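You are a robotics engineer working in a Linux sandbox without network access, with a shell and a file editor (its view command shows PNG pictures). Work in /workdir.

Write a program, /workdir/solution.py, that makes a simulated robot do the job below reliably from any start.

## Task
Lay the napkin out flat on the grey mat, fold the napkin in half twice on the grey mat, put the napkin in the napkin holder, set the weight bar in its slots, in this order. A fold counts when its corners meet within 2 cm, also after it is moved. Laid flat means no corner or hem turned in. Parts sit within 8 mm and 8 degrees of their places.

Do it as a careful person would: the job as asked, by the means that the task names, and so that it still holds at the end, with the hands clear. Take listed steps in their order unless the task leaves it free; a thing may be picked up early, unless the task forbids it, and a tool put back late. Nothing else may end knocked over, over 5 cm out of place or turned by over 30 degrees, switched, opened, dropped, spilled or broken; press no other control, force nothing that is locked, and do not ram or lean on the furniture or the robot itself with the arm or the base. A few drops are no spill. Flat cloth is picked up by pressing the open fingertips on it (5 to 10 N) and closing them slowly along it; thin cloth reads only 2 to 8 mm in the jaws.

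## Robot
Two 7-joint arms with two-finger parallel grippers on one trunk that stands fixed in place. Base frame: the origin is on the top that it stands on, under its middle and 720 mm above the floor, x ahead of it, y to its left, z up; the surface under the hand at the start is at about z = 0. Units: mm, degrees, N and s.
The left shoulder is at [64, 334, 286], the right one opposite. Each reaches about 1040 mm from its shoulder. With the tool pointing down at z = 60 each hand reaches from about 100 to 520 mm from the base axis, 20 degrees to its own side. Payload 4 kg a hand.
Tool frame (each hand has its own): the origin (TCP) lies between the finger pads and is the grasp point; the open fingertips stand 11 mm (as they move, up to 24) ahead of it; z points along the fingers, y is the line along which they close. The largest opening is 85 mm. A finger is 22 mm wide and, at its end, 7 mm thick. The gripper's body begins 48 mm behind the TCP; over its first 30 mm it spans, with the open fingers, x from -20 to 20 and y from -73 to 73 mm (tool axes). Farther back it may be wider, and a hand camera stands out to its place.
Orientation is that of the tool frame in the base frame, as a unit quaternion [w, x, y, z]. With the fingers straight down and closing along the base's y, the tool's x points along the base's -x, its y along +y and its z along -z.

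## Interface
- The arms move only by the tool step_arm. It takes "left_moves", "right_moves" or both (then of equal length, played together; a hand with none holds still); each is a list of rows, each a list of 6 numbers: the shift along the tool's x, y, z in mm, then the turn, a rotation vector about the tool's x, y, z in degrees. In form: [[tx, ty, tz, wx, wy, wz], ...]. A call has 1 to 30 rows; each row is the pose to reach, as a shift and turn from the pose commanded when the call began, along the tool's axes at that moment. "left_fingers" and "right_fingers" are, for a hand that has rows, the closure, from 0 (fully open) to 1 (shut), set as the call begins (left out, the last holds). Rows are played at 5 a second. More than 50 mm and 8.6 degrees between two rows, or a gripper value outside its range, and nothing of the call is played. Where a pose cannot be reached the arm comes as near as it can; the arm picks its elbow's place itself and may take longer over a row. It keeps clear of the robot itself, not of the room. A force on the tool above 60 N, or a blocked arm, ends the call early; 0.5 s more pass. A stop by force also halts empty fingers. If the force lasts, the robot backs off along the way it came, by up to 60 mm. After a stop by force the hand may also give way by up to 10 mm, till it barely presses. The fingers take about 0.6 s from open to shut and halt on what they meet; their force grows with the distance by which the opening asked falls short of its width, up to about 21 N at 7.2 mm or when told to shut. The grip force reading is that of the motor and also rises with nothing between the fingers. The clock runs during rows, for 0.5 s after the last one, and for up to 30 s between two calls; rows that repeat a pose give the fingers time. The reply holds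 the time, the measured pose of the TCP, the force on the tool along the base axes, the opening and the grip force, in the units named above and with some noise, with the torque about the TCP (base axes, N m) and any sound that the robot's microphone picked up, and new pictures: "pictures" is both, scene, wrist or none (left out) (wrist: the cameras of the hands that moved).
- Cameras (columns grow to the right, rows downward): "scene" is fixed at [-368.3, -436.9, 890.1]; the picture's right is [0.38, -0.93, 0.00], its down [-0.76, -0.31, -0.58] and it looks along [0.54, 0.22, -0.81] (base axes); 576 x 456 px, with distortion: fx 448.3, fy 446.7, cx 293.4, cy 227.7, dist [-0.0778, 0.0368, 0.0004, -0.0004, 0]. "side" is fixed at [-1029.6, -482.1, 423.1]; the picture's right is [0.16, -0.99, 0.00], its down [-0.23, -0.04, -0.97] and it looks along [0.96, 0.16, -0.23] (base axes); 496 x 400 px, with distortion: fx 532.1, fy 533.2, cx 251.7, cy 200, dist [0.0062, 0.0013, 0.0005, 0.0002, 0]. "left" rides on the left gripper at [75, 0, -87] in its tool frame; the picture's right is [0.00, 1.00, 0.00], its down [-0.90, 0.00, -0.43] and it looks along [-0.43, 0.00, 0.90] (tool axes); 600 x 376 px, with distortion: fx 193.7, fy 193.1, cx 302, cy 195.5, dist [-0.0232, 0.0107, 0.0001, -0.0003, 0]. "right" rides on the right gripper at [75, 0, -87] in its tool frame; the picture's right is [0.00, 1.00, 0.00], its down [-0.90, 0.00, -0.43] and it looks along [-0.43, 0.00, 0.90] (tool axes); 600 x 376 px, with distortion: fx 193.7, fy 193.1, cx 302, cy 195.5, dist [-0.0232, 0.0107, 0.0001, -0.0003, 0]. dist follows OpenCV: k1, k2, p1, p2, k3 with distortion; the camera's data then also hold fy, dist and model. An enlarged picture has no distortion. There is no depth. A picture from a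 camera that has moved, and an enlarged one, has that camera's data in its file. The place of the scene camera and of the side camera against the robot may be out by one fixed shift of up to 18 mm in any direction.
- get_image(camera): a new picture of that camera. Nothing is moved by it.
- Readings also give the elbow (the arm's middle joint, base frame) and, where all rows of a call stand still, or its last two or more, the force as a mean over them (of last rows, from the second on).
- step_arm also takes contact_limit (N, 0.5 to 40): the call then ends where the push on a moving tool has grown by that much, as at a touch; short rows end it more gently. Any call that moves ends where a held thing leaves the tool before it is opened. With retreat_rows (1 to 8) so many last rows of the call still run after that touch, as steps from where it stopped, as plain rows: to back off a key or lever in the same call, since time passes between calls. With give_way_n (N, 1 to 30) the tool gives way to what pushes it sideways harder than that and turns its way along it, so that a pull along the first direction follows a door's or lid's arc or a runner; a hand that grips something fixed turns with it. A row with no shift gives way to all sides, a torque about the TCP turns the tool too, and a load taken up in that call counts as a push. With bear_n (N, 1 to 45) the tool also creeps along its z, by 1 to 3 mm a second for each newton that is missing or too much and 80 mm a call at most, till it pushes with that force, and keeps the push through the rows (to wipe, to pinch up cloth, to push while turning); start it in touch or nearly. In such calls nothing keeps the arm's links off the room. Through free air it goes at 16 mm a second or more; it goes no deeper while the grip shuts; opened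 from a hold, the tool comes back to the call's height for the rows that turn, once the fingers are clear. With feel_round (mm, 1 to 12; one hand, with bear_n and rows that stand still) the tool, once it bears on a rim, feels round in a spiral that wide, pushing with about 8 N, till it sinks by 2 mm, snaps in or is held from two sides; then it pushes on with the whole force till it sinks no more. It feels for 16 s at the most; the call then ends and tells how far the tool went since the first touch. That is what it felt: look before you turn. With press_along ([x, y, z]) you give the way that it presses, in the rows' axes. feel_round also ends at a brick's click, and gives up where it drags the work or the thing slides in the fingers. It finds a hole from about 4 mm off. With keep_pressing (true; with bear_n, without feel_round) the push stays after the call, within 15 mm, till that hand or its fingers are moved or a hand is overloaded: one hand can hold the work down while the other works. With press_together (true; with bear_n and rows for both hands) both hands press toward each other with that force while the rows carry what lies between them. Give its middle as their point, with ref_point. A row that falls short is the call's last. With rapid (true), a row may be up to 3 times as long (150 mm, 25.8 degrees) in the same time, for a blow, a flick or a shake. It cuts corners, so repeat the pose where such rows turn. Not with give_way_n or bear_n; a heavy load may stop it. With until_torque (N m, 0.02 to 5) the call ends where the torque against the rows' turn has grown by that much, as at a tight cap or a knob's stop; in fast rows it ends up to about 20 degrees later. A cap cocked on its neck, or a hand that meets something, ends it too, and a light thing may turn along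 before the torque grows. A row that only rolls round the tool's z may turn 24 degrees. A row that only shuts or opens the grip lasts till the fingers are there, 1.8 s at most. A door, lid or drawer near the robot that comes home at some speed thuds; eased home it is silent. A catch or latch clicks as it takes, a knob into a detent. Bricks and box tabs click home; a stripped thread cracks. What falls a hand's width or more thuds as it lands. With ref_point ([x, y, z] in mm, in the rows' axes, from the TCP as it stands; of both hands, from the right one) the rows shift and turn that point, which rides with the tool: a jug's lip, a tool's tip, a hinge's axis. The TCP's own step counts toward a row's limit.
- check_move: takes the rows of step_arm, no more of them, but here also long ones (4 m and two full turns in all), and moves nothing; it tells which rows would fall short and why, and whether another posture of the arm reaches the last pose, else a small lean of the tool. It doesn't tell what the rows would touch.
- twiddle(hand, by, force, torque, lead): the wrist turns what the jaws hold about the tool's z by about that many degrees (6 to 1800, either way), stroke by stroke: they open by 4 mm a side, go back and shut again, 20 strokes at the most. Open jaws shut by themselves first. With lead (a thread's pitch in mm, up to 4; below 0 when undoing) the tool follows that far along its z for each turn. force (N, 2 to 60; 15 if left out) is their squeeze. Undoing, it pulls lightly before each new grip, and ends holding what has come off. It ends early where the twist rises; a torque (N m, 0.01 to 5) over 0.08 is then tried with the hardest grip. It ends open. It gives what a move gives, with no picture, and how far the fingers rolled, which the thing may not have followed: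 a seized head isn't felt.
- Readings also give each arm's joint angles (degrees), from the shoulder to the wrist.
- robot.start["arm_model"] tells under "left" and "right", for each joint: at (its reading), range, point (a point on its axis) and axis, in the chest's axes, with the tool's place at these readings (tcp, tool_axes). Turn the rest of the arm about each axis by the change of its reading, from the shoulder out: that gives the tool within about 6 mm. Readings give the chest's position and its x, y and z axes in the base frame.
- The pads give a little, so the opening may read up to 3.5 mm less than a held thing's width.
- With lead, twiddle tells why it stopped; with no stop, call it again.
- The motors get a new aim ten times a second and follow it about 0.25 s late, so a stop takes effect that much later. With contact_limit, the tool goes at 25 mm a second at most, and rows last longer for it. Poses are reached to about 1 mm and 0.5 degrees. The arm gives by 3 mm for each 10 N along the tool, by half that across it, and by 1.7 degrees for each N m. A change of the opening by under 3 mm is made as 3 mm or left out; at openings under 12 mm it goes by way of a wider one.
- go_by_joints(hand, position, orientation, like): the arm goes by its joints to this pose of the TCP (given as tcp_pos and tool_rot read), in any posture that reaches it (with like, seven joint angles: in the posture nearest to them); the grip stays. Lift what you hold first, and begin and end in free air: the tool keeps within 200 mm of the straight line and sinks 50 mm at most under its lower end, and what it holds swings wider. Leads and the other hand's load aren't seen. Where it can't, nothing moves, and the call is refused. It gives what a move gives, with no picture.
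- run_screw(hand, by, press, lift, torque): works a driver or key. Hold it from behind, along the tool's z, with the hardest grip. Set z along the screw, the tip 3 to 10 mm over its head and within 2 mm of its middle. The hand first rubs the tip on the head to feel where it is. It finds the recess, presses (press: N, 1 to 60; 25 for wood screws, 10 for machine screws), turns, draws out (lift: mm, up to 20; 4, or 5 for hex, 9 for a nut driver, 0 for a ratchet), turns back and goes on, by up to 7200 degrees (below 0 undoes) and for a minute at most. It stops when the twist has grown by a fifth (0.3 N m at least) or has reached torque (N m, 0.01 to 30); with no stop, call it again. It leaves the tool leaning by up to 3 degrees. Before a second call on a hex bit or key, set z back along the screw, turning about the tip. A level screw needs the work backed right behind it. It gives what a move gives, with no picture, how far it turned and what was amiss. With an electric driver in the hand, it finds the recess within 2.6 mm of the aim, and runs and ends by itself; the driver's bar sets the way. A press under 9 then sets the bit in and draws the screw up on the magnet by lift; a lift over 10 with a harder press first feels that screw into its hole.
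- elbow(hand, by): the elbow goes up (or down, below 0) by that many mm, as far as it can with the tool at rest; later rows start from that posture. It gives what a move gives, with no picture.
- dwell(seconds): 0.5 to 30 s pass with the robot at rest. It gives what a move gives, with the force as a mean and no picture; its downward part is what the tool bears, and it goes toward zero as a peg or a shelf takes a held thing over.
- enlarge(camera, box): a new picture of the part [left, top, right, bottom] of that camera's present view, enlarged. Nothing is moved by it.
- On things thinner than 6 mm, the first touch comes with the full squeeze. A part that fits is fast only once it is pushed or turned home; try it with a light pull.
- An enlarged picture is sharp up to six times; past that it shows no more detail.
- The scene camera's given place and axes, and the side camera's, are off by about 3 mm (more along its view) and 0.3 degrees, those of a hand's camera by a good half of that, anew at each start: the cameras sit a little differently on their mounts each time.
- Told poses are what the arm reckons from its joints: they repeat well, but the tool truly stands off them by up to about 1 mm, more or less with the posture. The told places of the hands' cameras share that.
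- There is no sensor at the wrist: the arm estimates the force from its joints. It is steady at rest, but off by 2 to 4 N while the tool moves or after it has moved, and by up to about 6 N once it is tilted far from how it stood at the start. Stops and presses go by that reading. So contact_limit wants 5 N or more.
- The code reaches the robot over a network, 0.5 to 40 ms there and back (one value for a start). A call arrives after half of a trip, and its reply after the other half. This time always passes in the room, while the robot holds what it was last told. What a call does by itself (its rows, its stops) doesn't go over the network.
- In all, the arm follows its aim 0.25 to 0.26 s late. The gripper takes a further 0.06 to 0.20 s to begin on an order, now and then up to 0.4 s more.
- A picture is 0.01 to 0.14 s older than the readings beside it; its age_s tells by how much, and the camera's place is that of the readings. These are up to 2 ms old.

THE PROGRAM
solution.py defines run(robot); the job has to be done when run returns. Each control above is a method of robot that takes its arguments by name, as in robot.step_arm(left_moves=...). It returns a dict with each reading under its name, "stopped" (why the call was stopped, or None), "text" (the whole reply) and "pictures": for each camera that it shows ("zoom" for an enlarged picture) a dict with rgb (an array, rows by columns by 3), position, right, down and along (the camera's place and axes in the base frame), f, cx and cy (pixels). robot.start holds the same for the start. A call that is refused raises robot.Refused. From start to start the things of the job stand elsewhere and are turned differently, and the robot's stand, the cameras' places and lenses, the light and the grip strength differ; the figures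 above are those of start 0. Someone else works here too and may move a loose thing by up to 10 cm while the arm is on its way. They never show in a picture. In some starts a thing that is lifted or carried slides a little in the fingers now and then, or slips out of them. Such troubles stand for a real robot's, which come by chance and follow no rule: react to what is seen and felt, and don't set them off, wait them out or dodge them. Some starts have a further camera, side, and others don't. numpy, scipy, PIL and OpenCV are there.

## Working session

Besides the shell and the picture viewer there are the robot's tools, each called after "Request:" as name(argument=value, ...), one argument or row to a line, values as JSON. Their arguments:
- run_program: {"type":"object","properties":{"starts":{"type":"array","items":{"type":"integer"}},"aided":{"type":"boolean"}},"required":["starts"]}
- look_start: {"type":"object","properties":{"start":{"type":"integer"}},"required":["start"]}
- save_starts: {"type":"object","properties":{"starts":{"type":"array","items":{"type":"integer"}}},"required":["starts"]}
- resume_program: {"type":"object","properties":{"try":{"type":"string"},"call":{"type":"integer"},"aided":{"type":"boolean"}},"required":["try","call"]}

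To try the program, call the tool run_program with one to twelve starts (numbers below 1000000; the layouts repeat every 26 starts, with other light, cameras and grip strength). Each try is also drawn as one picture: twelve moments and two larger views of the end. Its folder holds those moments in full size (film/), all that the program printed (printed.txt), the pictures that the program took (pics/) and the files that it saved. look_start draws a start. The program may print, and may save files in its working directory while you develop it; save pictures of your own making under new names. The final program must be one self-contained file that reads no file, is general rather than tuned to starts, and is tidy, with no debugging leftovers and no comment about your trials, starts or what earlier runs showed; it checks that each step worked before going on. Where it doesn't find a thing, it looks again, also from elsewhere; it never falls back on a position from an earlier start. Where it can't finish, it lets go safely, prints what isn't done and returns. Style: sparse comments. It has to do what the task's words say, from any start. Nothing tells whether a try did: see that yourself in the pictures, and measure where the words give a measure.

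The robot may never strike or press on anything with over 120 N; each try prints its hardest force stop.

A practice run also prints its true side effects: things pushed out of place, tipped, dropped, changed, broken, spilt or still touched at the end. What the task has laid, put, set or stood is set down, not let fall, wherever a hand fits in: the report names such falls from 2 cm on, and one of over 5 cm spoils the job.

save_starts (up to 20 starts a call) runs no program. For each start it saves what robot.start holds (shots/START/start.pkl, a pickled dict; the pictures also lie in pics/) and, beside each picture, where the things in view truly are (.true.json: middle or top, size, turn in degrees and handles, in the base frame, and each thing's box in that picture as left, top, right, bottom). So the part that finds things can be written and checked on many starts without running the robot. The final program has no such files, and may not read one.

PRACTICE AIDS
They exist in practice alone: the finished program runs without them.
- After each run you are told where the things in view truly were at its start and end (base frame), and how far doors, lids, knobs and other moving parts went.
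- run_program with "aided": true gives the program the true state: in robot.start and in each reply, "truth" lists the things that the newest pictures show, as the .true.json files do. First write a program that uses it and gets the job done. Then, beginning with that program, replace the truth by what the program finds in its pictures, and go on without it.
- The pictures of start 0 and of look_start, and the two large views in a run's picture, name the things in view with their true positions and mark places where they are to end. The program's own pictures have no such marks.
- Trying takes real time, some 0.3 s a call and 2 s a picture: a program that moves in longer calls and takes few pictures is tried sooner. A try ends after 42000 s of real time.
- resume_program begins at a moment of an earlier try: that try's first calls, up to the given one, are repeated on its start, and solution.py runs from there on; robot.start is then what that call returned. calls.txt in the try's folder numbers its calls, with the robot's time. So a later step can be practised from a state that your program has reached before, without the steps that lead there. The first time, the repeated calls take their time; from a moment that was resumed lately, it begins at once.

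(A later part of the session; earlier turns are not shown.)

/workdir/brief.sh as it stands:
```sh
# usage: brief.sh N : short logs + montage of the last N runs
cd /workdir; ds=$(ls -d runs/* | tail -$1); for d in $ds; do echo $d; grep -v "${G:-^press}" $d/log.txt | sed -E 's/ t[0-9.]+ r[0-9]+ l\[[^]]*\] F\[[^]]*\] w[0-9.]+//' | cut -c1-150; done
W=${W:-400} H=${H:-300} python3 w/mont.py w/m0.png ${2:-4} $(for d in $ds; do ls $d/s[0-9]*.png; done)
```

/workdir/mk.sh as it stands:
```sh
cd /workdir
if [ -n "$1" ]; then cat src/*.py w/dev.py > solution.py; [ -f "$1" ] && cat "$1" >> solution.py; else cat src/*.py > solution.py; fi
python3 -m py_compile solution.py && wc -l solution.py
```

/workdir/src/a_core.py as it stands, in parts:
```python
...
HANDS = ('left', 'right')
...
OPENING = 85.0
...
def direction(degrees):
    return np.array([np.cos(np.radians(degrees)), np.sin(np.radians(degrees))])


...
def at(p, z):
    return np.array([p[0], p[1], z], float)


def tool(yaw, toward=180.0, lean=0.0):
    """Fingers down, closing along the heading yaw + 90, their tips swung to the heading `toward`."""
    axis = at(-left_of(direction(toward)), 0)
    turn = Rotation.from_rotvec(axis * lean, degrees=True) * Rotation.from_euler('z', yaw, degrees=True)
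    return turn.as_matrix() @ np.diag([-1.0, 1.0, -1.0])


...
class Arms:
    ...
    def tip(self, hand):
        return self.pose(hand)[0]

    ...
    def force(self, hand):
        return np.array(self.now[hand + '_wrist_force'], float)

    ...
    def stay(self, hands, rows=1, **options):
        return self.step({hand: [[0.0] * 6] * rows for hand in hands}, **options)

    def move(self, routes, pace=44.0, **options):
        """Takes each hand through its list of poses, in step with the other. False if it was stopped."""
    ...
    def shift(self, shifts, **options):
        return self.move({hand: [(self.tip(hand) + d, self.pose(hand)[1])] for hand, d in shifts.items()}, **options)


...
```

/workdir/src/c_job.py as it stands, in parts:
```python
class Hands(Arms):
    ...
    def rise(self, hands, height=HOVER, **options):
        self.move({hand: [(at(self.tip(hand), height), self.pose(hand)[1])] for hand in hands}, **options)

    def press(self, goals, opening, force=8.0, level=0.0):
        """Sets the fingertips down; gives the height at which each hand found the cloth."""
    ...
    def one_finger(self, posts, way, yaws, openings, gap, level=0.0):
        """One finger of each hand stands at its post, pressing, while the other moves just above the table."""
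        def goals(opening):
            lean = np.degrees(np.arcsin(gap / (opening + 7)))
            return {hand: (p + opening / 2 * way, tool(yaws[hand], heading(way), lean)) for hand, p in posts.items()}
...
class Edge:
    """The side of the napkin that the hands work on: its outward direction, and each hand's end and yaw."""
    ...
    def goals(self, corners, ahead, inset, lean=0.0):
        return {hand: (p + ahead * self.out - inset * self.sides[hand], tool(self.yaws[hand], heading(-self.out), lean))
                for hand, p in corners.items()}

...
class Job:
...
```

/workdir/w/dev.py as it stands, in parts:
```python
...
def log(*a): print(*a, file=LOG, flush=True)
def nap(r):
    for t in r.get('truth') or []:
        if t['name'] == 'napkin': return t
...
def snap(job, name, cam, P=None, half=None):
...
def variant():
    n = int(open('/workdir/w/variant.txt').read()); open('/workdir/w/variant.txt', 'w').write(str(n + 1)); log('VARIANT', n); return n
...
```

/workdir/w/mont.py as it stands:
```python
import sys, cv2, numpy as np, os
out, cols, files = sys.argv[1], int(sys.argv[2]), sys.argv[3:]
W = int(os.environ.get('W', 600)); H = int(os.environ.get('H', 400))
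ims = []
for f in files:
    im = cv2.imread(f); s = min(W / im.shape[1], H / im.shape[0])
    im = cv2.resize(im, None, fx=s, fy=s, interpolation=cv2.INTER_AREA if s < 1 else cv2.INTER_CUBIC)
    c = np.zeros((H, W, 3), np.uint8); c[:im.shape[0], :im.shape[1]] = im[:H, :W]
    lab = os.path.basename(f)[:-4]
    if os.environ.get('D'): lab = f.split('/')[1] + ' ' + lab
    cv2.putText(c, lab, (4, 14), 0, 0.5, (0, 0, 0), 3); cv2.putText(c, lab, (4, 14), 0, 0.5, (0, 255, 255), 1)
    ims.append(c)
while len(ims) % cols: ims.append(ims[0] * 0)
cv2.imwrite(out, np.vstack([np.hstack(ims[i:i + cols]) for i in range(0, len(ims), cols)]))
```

View /workdir/w/m0.png

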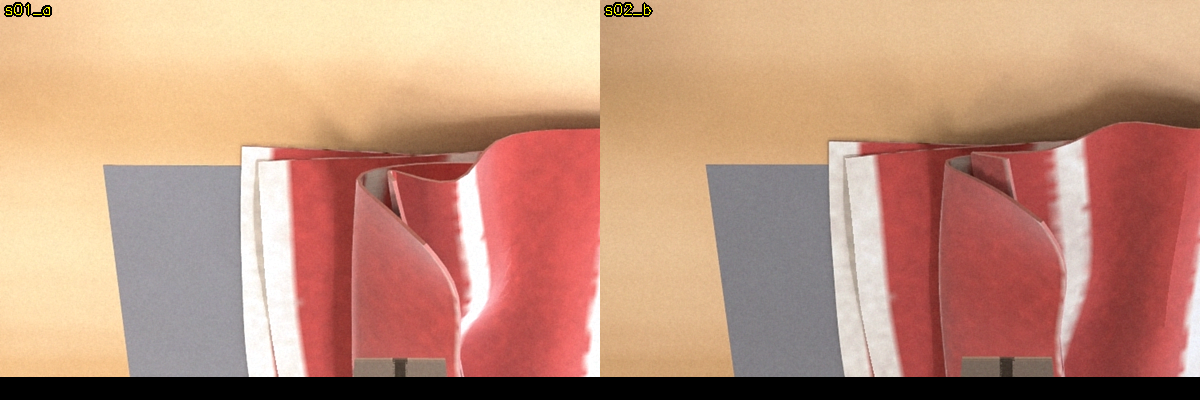

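Request:
resume_program(
  try="053_start12",
  call=86,
  aided=true,
)

```text
start 12: the program ran to its end; ended at 144 s after 33 calls; force stops 0; side effects: none; picture: runs/071_start12/film.png
truly, at the start (base frame, mm): napkin middle [193.0, -150.0, 11.0], its own corners [[129.0, 37.0, 1.0], [25.0, -216.0, 1.0], [153.0, -303.0, 2.0], [294.0, -48.0, 3.0]], 53% lying open; grey mat top [182.0, -180.0, 0.0], turned -90.0 degrees; napkin holder top [100.0, -580.0, 4.0], turned -90.0 degrees; weight bar middle [278.0, -510.0, 17.0], turned 93.0 degrees; napkin holder middle [100.0, -580.0, 21.0], turned -90.0 degrees
truly, at the end (base frame, mm): napkin middle [329.0, -31.0, 4.0], its own corners [[418.0, 56.0, 1.0], [418.0, 56.0, 10.0], [412.0, 63.0, 1.0], [415.0, 53.0, 2.0]], 25% lying open; grey mat top [182.0, -180.0, 0.0], turned -90.0 degrees; napkin holder top [100.0, -580.0, 4.0], turned -90.0 degrees; weight bar middle [278.0, -510.0, 17.0], turned 93.0 degrees; plate rack leaflet middle [404.0, 120.0, -172.0], turned -90.0 degrees
```

```bash
cd /workdir; G=xxx W=600 H=400 sh brief.sh 1 2
```

```text
runs/071_start12
run:5            r[405,20,80] F[-2,0,0] w0.0 | [[415,54,1],[415,53,13],[408,60,1],[412,51,2]] 0.27 25.0
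run:2            r[405,22,35] F[-2,0,-1] w0.0 | [[415,54,1],[415,53,13],[408,60,1],[412,51,2]] 0.27 25.0
press:2          r[405,22,4] F[0,-1,-2] w0.0 | [[415,55,1],[414,52,17],[409,61,1],[412,52,2]] 0.27 25.0
press:2          r[406,23,3] F[-1,-3,8] w0.0 | [[416,55,1],[415,52,18],[409,61,1],[413,52,2]] 0.27 25.0
rise:1           r[405,22,39] F[-1,0,-2] w0.0 | [[415,55,1],[415,53,15],[409,61,1],[413,52,2]] 0.27 25.0
after 22 8
run:1            r[405,38,35] F[-1,-1,-1] w0.0 | [[415,55,1],[415,53,15],[409,61,1],[413,52,2]] 0.27 25.0
press:2          r[405,37,5] F[-1,-1,0] w0.0 | [[416,55,1],[415,55,12],[409,61,1],[413,52,1]] 0.27 25.0
press:2          r[406,38,3] F[-2,-3,10] w0.0 | [[416,55,0],[415,57,7],[410,61,2],[413,52,1]] 0.27 25.0
rise:1           r[405,37,40] F[-2,1,-2] w0.0 | [[415,55,1],[415,55,12],[409,61,1],[413,52,2]] 0.27 25.0
after 38 8
run:1            r[405,50,35] F[-2,1,-1] w0.0 | [[415,55,1],[415,55,12],[409,61,1],[413,52,2]] 0.27 25.0
press:2          r[405,50,4] F[-1,0,0] w0.0 | [[416,55,0],[417,57,3],[410,61,1],[413,52,1]] 0.27 25.0
press:2          r[405,50,2] F[-2,-2,10] w0.0 | [[416,55,0],[417,57,2],[410,61,1],[414,52,1]] 0.27 25.0
rise:1           r[405,50,39] F[1,1,0] w0.0 | [[416,55,1],[416,54,11],[410,61,1],[413,51,2]] 0.27 25.0
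after 50 8
run:1            r[405,22,35] F[0,-2,1] w0.0 | [[416,55,1],[416,54,11],[410,61,1],[413,51,2]] 0.27 25.0
press:2          r[405,22,5] F[-2,-2,0] w0.0 | [[416,55,1],[416,54,14],[410,61,1],[413,51,2]] 0.27 25.0
press:2          r[406,22,2] F[-4,-5,16] w0.0 | [[416,55,1],[416,54,15],[410,62,1],[414,52,2]] 0.27 24.0
press:2          r[407,23,2] F[-6,-7,25] w0.0 | [[417,56,1],[417,54,15],[410,62,1],[414,53,2]] 0.26 24.0
rise:1           r[405,22,31] F[-1,2,0] w0.0 | [[417,55,1],[417,55,12],[410,62,1],[414,52,2]] 0.26 24.0
after 22 25
run:1            r[405,38,36] F[1,0,-1] w0.0 | [[417,55,1],[417,55,12],[410,62,1],[414,52,2]] 0.26 24.0
press:2          r[405,39,4] F[1,0,0] w0.0 | [[417,56,1],[416,57,8],[410,62,1],[414,53,1]] 0.26 24.0
press:2          r[406,40,3] F[-3,-3,19] w0.0 | [[417,57,0],[417,59,7],[411,63,2],[415,54,1]] 0.26 24.0
press:2          r[406,40,3] F[-4,-4,24] w0.0 | [[418,57,0],[417,59,6],[412,63,2],[415,54,1]] 0.26 24.0
rise:1           r[405,38,31] F[1,0,0] w0.0 | [[417,56,1],[417,56,12],[411,62,1],[414,53,2]] 0.26 24.0
after 38 25
run:1            r[406,50,36] F[2,-1,-1] w0.0 | [[417,56,1],[417,56,12],[411,62,1],[414,53,2]] 0.26 24.0
press:2          r[405,50,4] F[-1,-1,1] w0.0 | [[417,56,1],[417,58,6],[412,62,1],[415,53,1]] 0.26 24.0
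press:2          r[406,52,2] F[-3,-3,18] w0.0 | [[419,57,0],[419,59,5],[413,64,1],[416,54,1]] 0.26 24.0
press:2          r[406,52,2] F[-5,-4,25] w0.0 | [[419,57,0],[419,59,5],[413,64,1],[416,54,1]] 0.26 24.0
rise:1           r[405,50,32] F[0,-1,-1] w0.0 | [[418,56,1],[418,56,10],[412,63,1],[415,53,2]] 0.25 24.0
after 50 25
run:2            r[405,21,80] F[-1,0,1] w0.0 | [[418,56,1],[418,56,10],[412,63,1],[415,53,2]] 0.25 24.0
```

View /workdir/w/m0.png

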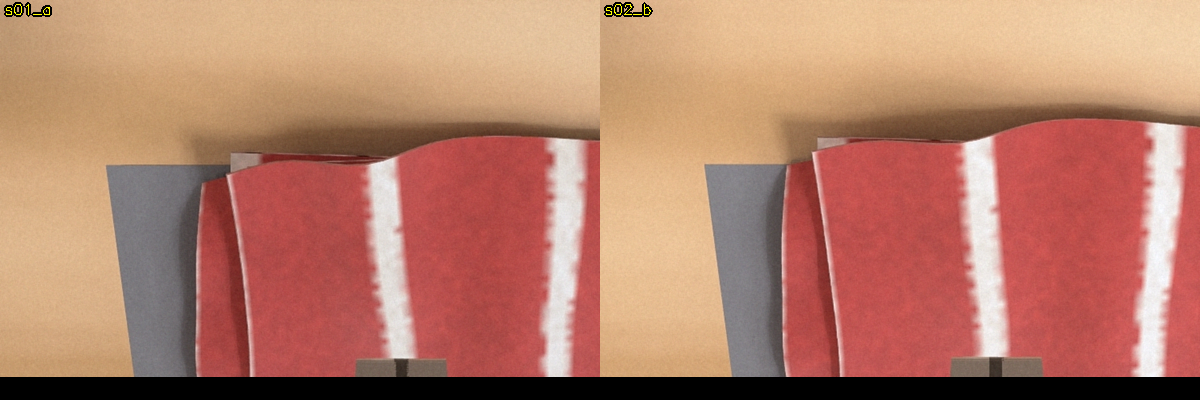

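```bash
cd /workdir
python3 - <<'E'
s=open('src/c_job.py').read()
s=s.replace("lean = np.degrees(np.arcsin(gap / (opening + 7)))","lean = min(np.degrees(np.arcsin(gap / (opening + 7))), 12)")
open('src/c_job.py','w').write(s)
E
cat > w/e1.py <<'E'
def run(robot):
    job=Job(robot); hands=job.hands
    v=variant(); inset,back,gap=[(22,25,3.5),(30,25,5)][v]
    edge=Edge(direction(90),{'left':direction(180),'right':direction(0)},{'left':0,'right':180})
    drops={h:hands.tip(h)[:2]+10*edge.sides[h] for h in HANDS}
    posts = {hand: p for hand, (p, _) in edge.goals(drops, -back, inset).items()}
    hands.one_finger(posts, edge.out, edge.yaws, (5, 25, 45, 65, OPENING), gap)
    hands.rise(HANDS, 80)
    snap(job,'a','right',(395,20,5),80); snap(job,'a','left',(225,20,5),80)
    hands.move({'left':[((240,160,250),tool(0))],'right':[((420,-200,250),tool(180))]})
    snap(job,'end','scene',(310,-30,5),150)
E
echo 0 > w/variant.txt; sh mk.sh w/e1.py
```

```text
844 solution.py
```

Request:
resume_program(
  try="065_start12",
  call=86,
  aided=true,
)

```text
start 12: the program ran to its end; ended at 148 s after 15 calls; force stops 0; side effects: none; picture: runs/072_start12/film.png
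truly, at the start (base frame, mm): napkin middle [193.0, -150.0, 11.0], its own corners [[129.0, 37.0, 1.0], [25.0, -216.0, 1.0], [153.0, -303.0, 2.0], [294.0, -48.0, 3.0]], 53% lying open; grey mat top [182.0, -180.0, 0.0], turned -90.0 degrees; napkin holder top [100.0, -580.0, 4.0], turned -90.0 degrees; weight bar middle [278.0, -510.0, 17.0], turned 93.0 degrees; napkin holder middle [100.0, -580.0, 21.0], turned -90.0 degrees
truly, at the end (base frame, mm): napkin middle [303.0, -39.0, 4.0], its own corners [[390.0, 57.0, 1.0], [368.0, 43.0, 16.0], [372.0, 68.0, 5.0], [391.0, 53.0, 2.0]], 27% lying open; grey mat top [182.0, -180.0, 0.0], turned -90.0 degrees; napkin holder top [100.0, -580.0, 4.0], turned -90.0 degrees; weight bar middle [278.0, -510.0, 17.0], turned 93.0 degrees
```

Request:
resume_program(
  try="065_start12",
  call=86,
  aided=true,
)

```text
start 12: the program ran to its end; ended at 148 s after 15 calls; force stops 0; side effects: none; picture: runs/073_start12/film.png
truly, at the start (base frame, mm): napkin middle [193.0, -150.0, 11.0], its own corners [[129.0, 37.0, 1.0], [25.0, -216.0, 1.0], [153.0, -303.0, 2.0], [294.0, -48.0, 3.0]], 53% lying open; grey mat top [182.0, -180.0, 0.0], turned -90.0 degrees; napkin holder top [100.0, -580.0, 4.0], turned -90.0 degrees; weight bar middle [278.0, -510.0, 17.0], turned 93.0 degrees; napkin holder middle [100.0, -580.0, 21.0], turned -90.0 degrees
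truly, at the end (base frame, mm): napkin middle [304.0, -41.0, 4.0], its own corners [[391.0, 55.0, 1.0], [373.0, 17.0, 18.0], [374.0, 66.0, 8.0], [393.0, 51.0, 2.0]], 27% lying open; grey mat top [182.0, -180.0, 0.0], turned -90.0 degrees; napkin holder top [100.0, -580.0, 4.0], turned -90.0 degrees; weight bar middle [278.0, -510.0, 17.0], turned 93.0 degrees
```

```bash
cd /workdir; G=xxx W=500 H=330 sh brief.sh 2 3
```

```text
runs/072_start12
VARIANT 0
one_finger:2     r[370,-35,45] F[-1,1,-2] w5.2 | [[393,54,1],[377,-2,16],[384,-12,9],[394,50,2]] 0.26 25.0
press:2          r[371,-36,5] F[1,-1,5] w5.2 | [[393,54,1],[377,-2,16],[384,-12,9],[393,50,2]] 0.26 25.0
press:2          r[371,-36,4] F[0,-1,7] w4.8 | [[393,54,1],[377,-2,16],[384,-12,9],[393,50,2]] 0.26 25.0
one_finger:1     r[372,-25,4] F[0,-3,5] w25.2 | [[393,54,1],[378,5,14],[385,-1,10],[394,50,2]] 0.26 24.0
one_finger:1     r[371,-16,3] F[-1,-2,2] w45.6 | [[393,54,1],[375,14,5],[384,17,9],[394,50,2]] 0.26 24.0
one_finger:1     r[371,-5,-1] F[0,-1,0] w65.6 | [[391,56,1],[371,9,14],[373,67,5],[392,52,2]] 0.27 25.0
one_finger:1     r[371,5,-8] F[0,-1,-1] w85.2 | [[390,56,1],[368,44,16],[372,68,5],[391,53,2]] 0.27 28.0
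rise:3           r[370,5,80] F[0,-3,-1] w85.2 | [[390,57,1],[368,43,16],[372,68,5],[391,53,2]] 0.27 24.0
run:7            r[420,-200,250] F[-2,-1,0] w85.2 | [[390,57,1],[368,43,16],[372,68,5],[391,53,2]] 0.27 24.0
runs/073_start12
VARIANT 1
one_finger:2     r[363,-35,45] F[-1,1,-2] w4.8 | [[393,54,1],[377,-2,16],[384,-12,9],[394,50,2]] 0.26 25.0
press:2          r[363,-36,4] F[1,-1,6] w4.4 | [[393,54,1],[377,-2,16],[384,-12,9],[394,50,2]] 0.26 25.0
press:2          r[364,-35,4] F[1,-2,6] w4.8 | [[393,54,1],[377,-2,16],[385,-12,9],[394,50,2]] 0.26 25.0
one_finger:1     r[363,-26,5] F[1,-3,7] w24.8 | [[393,53,1],[377,4,15],[385,-3,12],[394,49,2]] 0.26 24.0
one_finger:1     r[363,-15,3] F[-1,-2,3] w45.2 | [[393,54,1],[374,13,8],[384,18,13],[395,49,2]] 0.26 24.0
one_finger:1     r[362,-5,-1] F[1,-2,0] w65.2 | [[392,55,1],[372,13,18],[374,66,8],[393,51,2]] 0.27 26.0
one_finger:1     r[363,4,-7] F[1,-1,-1] w85.2 | [[391,55,1],[373,17,18],[374,66,8],[393,51,2]] 0.27 30.0
rise:2           r[363,4,80] F[0,-2,0] w85.2 | [[391,55,1],[373,17,18],[374,66,8],[393,51,2]] 0.27 33.0
run:7            r[421,-199,251] F[-1,-1,0] w85.2 | [[391,55,1],[373,17,18],[374,66,8],[393,51,2]] 0.27 33.0
```

View /workdir/w/m0.png

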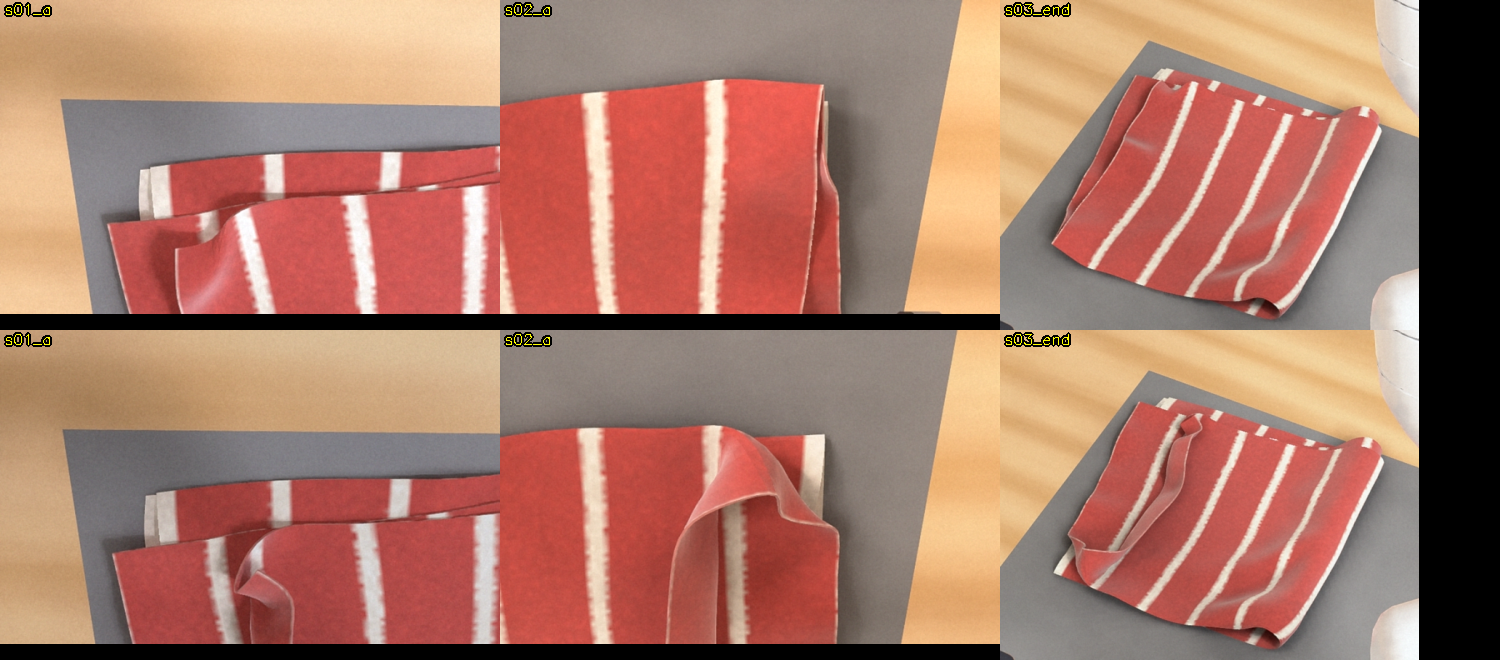

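```bash
cd /workdir
cat > w/e1.py <<'E'
def run(robot):
    job=Job(robot); h=job.hands; H=['right']
    R=tool(90)
    h.move({'right':[((385,-270,60),R)]},opening=0)
    for lift,f in ((3.2,8),(2.4,8),(1.5,8),(0,8),(0,18)):
        c=np.array(nap(h.now)['own_corners'])[2][:2]+[-22,24]
        h.move({'right':[(at(c,30),R)]})
        fl=h.press({'right':(c,R)},0,f)
        p=h.tip('right'); log('floor',p.round(2))
        if lift: h.shift({'right':(0,0,lift)}); h.stay(H,2)
        log('at',h.tip('right').round(2),h.force('right').round(1))
        h.shift({'right':(0,-10,0)},pace=5)
        h.rise(H,30); log('after',lift,f)
E
sh mk.sh w/e1.py
```

```text
846 solution.py
```

Request:
resume_program(
  try="063_start12",
  call=71,
  aided=true,
)

```text
start 12: the program ran to its end; ended at 137 s after 32 calls; force stops 0; side effects: none; picture: runs/074_start12/film.png
truly, at the start (base frame, mm): napkin middle [193.0, -150.0, 11.0], its own corners [[129.0, 37.0, 1.0], [25.0, -216.0, 1.0], [153.0, -303.0, 2.0], [294.0, -48.0, 3.0]], 53% lying open; grey mat top [182.0, -180.0, 0.0], turned -90.0 degrees; napkin holder top [100.0, -580.0, 4.0], turned -90.0 degrees; weight bar middle [278.0, -510.0, 17.0], turned 93.0 degrees; napkin holder middle [100.0, -580.0, 21.0], turned -90.0 degrees
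truly, at the end (base frame, mm): napkin middle [327.0, -147.0, 2.0], its own corners [[425.0, 40.0, 1.0], [409.0, -338.0, 1.0], [403.0, -340.0, 1.0], [424.0, 36.0, 2.0]], 51% lying open; grey mat top [182.0, -180.0, 0.0], turned -90.0 degrees; napkin holder top [100.0, -580.0, 4.0], turned -90.0 degrees; weight bar middle [278.0, -510.0, 17.0], turned 93.0 degrees; fittings case leaflet middle [404.0, -480.0, -172.0], turned -90.0 degrees; napkin holder middle [100.0, -580.0, 21.0], turned -90.0 degrees
```

```bash
cd /workdir; G=xxx sh brief.sh 1 3 2>/dev/null
```

```text
runs/074_start12
run:12           r[383,-270,61] F[2,-2,0] w0.0 | [[411,78,1],[407,-295,1],[403,-297,1],[411,74,2]] 0.51 16.0
run:1            r[382,-273,29] F[2,0,1] w0.0 | [[411,78,1],[407,-295,1],[403,-297,1],[411,74,2]] 0.51 16.0
press:2          r[382,-273,2] F[0,0,1] w0.0 | [[411,78,1],[408,-295,1],[404,-296,1],[411,74,2]] 0.51 16.0
press:2          r[381,-273,2] F[-1,0,8] w0.0 | [[411,78,1],[407,-294,1],[404,-296,2],[411,74,2]] 0.51 16.0
floor [ 381.44 -272.8     1.6 ]
run:1            r[381,-273,2] F[0,0,2] w0.0 | [[411,78,1],[407,-294,1],[404,-296,1],[411,74,2]] 0.51 16.0
run:2            r[381,-273,2] F[0,0,2] w0.0 | [[411,78,1],[407,-294,1],[404,-296,1],[411,74,2]] 0.51 16.0
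at [ 381.4  -272.83    1.9 ] [-0.4 -0.2  1.5]
run:2            r[382,-283,2] F[0,0,1] w0.0 | [[411,75,1],[408,-304,1],[404,-306,1],[411,71,2]] 0.5 16.0
rise:1           r[382,-283,30] F[0,1,1] w0.0 | [[411,75,1],[408,-304,1],[403,-306,1],[411,71,2]] 0.5 16.0
after 3.2 8
run:1            r[380,-282,30] F[1,0,0] w0.0 | [[411,75,1],[408,-304,1],[403,-306,1],[411,71,2]] 0.5 16.0
press:2          r[381,-283,2] F[-1,-1,4] w0.0 | [[411,75,1],[408,-304,1],[404,-305,3],[411,71,2]] 0.5 16.0
press:2          r[381,-283,2] F[-1,0,7] w0.0 | [[411,75,1],[408,-304,1],[404,-305,3],[411,71,2]] 0.5 16.0
floor [ 381.23 -282.57    1.6 ]
run:1            r[381,-282,2] F[0,0,2] w0.0 | [[411,75,1],[408,-303,1],[403,-305,3],[411,71,2]] 0.5 16.0
run:2            r[381,-282,2] F[-1,0,1] w0.0 | [[411,75,1],[408,-303,1],[403,-305,3],[411,71,2]] 0.5 16.0
at [ 380.83 -282.17    2.  ] [-0.6  0.1  1.4]
run:2            r[381,-292,2] F[0,0,-1] w0.0 | [[414,67,1],[408,-313,1],[403,-315,2],[414,63,2]] 0.5 16.0
rise:1           r[381,-292,30] F[-1,0,-2] w0.0 | [[414,67,1],[407,-312,1],[402,-314,1],[414,63,2]] 0.5 16.0
after 2.4 8
run:1            r[380,-291,30] F[0,0,-2] w0.0 | [[414,67,1],[407,-312,1],[402,-314,1],[414,63,2]] 0.5 16.0
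press:2          r[380,-289,2] F[0,-1,3] w0.0 | [[414,67,1],[408,-312,1],[403,-314,3],[414,63,2]] 0.5 16.0
press:2          r[380,-289,2] F[-1,-1,10] w0.0 | [[414,67,1],[408,-312,1],[403,-314,3],[414,63,2]] 0.5 16.0
floor [ 379.8  -289.33    1.6 ]
run:1            r[380,-289,2] F[0,0,5] w0.0 | [[414,67,1],[408,-312,1],[403,-314,3],[414,63,2]] 0.5 16.0
run:2            r[380,-289,2] F[0,0,4] w0.0 | [[414,67,1],[408,-312,1],[403,-314,3],[414,63,2]] 0.5 16.0
at [ 379.73 -289.33    1.7 ] [-0.1 -0.4  4.5]
run:2            r[380,-299,2] F[-1,2,4] w0.0 | [[418,58,1],[408,-322,1],[403,-324,3],[418,54,2]] 0.51 16.0
rise:1           r[379,-299,29] F[1,-1,-1] w0.0 | [[418,58,1],[408,-321,1],[402,-323,1],[418,54,2]] 0.51 16.0
after 1.5 8
run:1            r[381,-299,30] F[-1,0,-1] w0.0 | [[418,58,1],[408,-321,1],[402,-323,1],[418,54,2]] 0.51 16.0
press:2          r[380,-299,2] F[1,1,2] w0.0 | [[418,58,1],[408,-321,1],[403,-324,3],[418,54,2]] 0.51 16.0
press:2          r[380,-299,2] F[1,1,6] w0.0 | [[418,58,1],[408,-321,1],[403,-324,3],[418,54,2]] 0.51 16.0
floor [ 379.7  -298.77    1.7 ]
at [ 379.7  -298.77    1.7 ] [0.6 1.  6.5]
run:2            r[380,-307,2] F[-1,2,8] w0.0 | [[421,49,1],[409,-330,1],[404,-332,3],[421,46,2]] 0.5 16.0
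rise:1           r[380,-309,27] F[-1,0,-1] w0.0 | [[422,48,1],[408,-330,1],[402,-332,1],[422,45,2]] 0.5 16.0
after 0 8
run:1            r[380,-309,30] F[0,-1,-1] w0.0 | [[422,48,1],[408,-330,1],[402,-332,1],[422,45,2]] 0.5 16.0
press:2          r[380,-307,2] F[-1,1,1] w0.0 | [[422,48,1],[408,-330,1],[403,-332,3],[422,45,2]] 0.5 16.0
press:2          r[380,-307,2] F[-3,1,19] w0.0 | [[422,48,1],[408,-330,1],[403,-332,3],[422,45,2]] 0.5 16.0
floor [ 380.   -307.03    1.7 ]
at [ 380.   -307.03    1.7 ] [-3.4  1.  18.7]
run:2            r[382,-315,2] F[0,6,17] w0.0 | [[424,41,1],[410,-338,1],[405,-339,3],[424,38,2]] 0.51 16.0
rise:1           r[381,-318,24] F[-1,0,-1] w0.0 | [[425,40,1],[409,-338,1],[403,-340,1],[424,36,2]] 0.51 16.0
after 0 18
```

```bash
cd /workdir && ls && wc -l src/*.py && cat src/a_core.py
```

```text
__pycache__
brief.sh
mk.sh
pics
runs
shots
show.sh
solution.py
src
start0
w
  149 src/a_core.py
  221 src/b_see.py
  373 src/c_job.py
  743 total
"""Lay a napkin flat, fold it twice, put it in its holder and set the weight bar on it."""
from itertools import combinations

import cv2
import numpy as np
from scipy.spatial.transform import Rotation

HANDS = ('left', 'right')
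TIP = 24.0                                 # shut fingertips ahead of the TCP
WRIST = 333.0                              # wrist behind the shut fingertips
CAMERA = np.array([75.0, 0.0, -87.0])      # hand camera in the tool frame
OPENING = 85.0
BASES = {'left': np.array([60.0, 330.0]), 'right': np.array([60.0, -330.0])}
BASE_RADIUS = 46.0                         # of the arms' feet and of the trunk's foot
HOVER = 75.0

SIDE = 375.0                               # of the napkin
MAT = [(0, 230, 260)]                      # shapes seen from above, as boxes: offset, half length, half width
HOLDER = [(0, 117.5, 117.5)]
BAR = [(-68, 54, 5), (68, 54, 5), (-124.7, 3.3, 14), (124.7, 3.3, 14)]
BAR_END = [(0, 3.3, 14)]
KNOB = [(0, 11, 11)]
RIM, POSTS = 20.0, 42.0                    # heights of the holder


class Failed(Exception):
    pass


def unit(v):
    v = np.asarray(v, float)
    return v / max(np.linalg.norm(v), 1e-9)


def heading(v):
    return float(np.degrees(np.arctan2(v[1], v[0])))


def direction(degrees):
    return np.array([np.cos(np.radians(degrees)), np.sin(np.radians(degrees))])


def left_of(v):
    return np.array([-v[1], v[0]])


def wrap(degrees, low, period=180.0):
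    return (degrees - low) % period + low


def at(p, z):
    return np.array([p[0], p[1], z], float)


def tool(yaw, toward=180.0, lean=0.0):
    """Fingers down, closing along the heading yaw + 90, their tips swung to the heading `toward`."""
    axis = at(-left_of(direction(toward)), 0)
    turn = Rotation.from_rotvec(axis * lean, degrees=True) * Rotation.from_euler('z', yaw, degrees=True)
    return turn.as_matrix() @ np.diag([-1.0, 1.0, -1.0])


def slanted(yaw=0.0):
    """The tool leaning so that its camera looks straight down."""
    return tool(yaw, yaw + 180, 25)


def reachable(hand, p, yaw, free=False):
    """The most upright tool that reaches p; unless free, it leans only about its closing axis."""
    out = np.asarray(p[:2]) - BASES[hand]
    back = unit(out) if free else direction(yaw) * np.sign(direction(yaw) @ out)
    for lean in range(0, 41):
        if np.linalg.norm(out + back * WRIST * np.sin(np.radians(lean))) > 268:
            return tool(yaw, heading(-back), lean)
    return None


def touch_height(R, opening):
    """Height of the shut fingertips' place at which the fingers meet the table."""
    drawn_back = np.interp(opening, [0, 40, 50, 65, 85], [0, 0, 1.5, 5, 12])
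    return 11 * abs(R[2, 0]) + (7 + opening / 2) * abs(R[2, 1]) + drawn_back * R[2, 2]


class Arms:
    """Moves the hands; a pose is (place of the shut fingertips, rotation matrix)."""

    def __init__(self, robot):
        self.robot = robot
        self.now = robot.start

    def pose(self, hand):
        w, x, y, z = self.now[hand + '_tool_rot']
        R = Rotation.from_quat([x, y, z, w]).as_matrix()
        return np.array(self.now[hand + '_tcp_pos'], float) + TIP * R[:, 2], R

    def tip(self, hand):
        return self.pose(hand)[0]

    def width(self, hand):
        return self.now[hand + '_grip_width']

    def force(self, hand):
        return np.array(self.now[hand + '_wrist_force'], float)

    def step(self, rows, opening=None, **options):
        for hand, moves in rows.items():
            options[hand + '_moves'] = moves
            if opening is not None:
                options[hand + '_fingers'] = float(1 - opening / OPENING)
        self.now = self.robot.step_arm(**options)
        return not self.now['stopped']

    def stay(self, hands, rows=1, **options):
        return self.step({hand: [[0.0] * 6] * rows for hand in hands}, **options)

    def move(self, routes, pace=44.0, **options):
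        """Takes each hand through its list of poses, in step with the other. False if it was stopped."""
        paths = {hand: [self.pose(hand)] for hand in routes}
        for leg in range(max(map(len, routes.values()))):
            legs, count = {}, 1
            for hand, route in routes.items():
                p0, R0 = paths[hand][-1]
                p1, R1 = route[min(leg, len(route) - 1)]
                turn = Rotation.from_matrix(R0.T @ R1).as_rotvec()
                legs[hand] = p0, p1 - p0, R0, turn
                count = max(count, np.linalg.norm(p1 - p0) / pace, np.degrees(np.linalg.norm(turn)) / 7.8)
            count = int(np.ceil(count))
            for hand, (p0, shift, R0, turn) in legs.items():
                paths[hand] += [(p0 + shift * k / count, R0 @ Rotation.from_rotvec(turn * k / count).as_matrix())
                                for k in range(1, count + 1)]
        total = len(next(iter(paths.values())))
        for first in range(1, total, 30):
            rows = {hand: self.rows(hand, path[first:first + 30]) for hand, path in paths.items()}
            if not self.step(rows, **options):
                return False
        return True

    def rows(self, hand, path):
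        p0, R0 = self.pose(hand)
        return [[*map(float, R0.T @ (p - TIP * R[:, 2] - p0 + TIP * R0[:, 2])),
                 *map(float, Rotation.from_matrix(R0.T @ R).as_rotvec(degrees=True))] for p, R in path]

    def shift(self, shifts, **options):
        return self.move({hand: [(self.tip(hand) + d, self.pose(hand)[1])] for hand, d in shifts.items()}, **options)


def camera_pose(place, R):
    return np.asarray(place, float) - R @ CAMERA + TIP * R[:, 2], R
```

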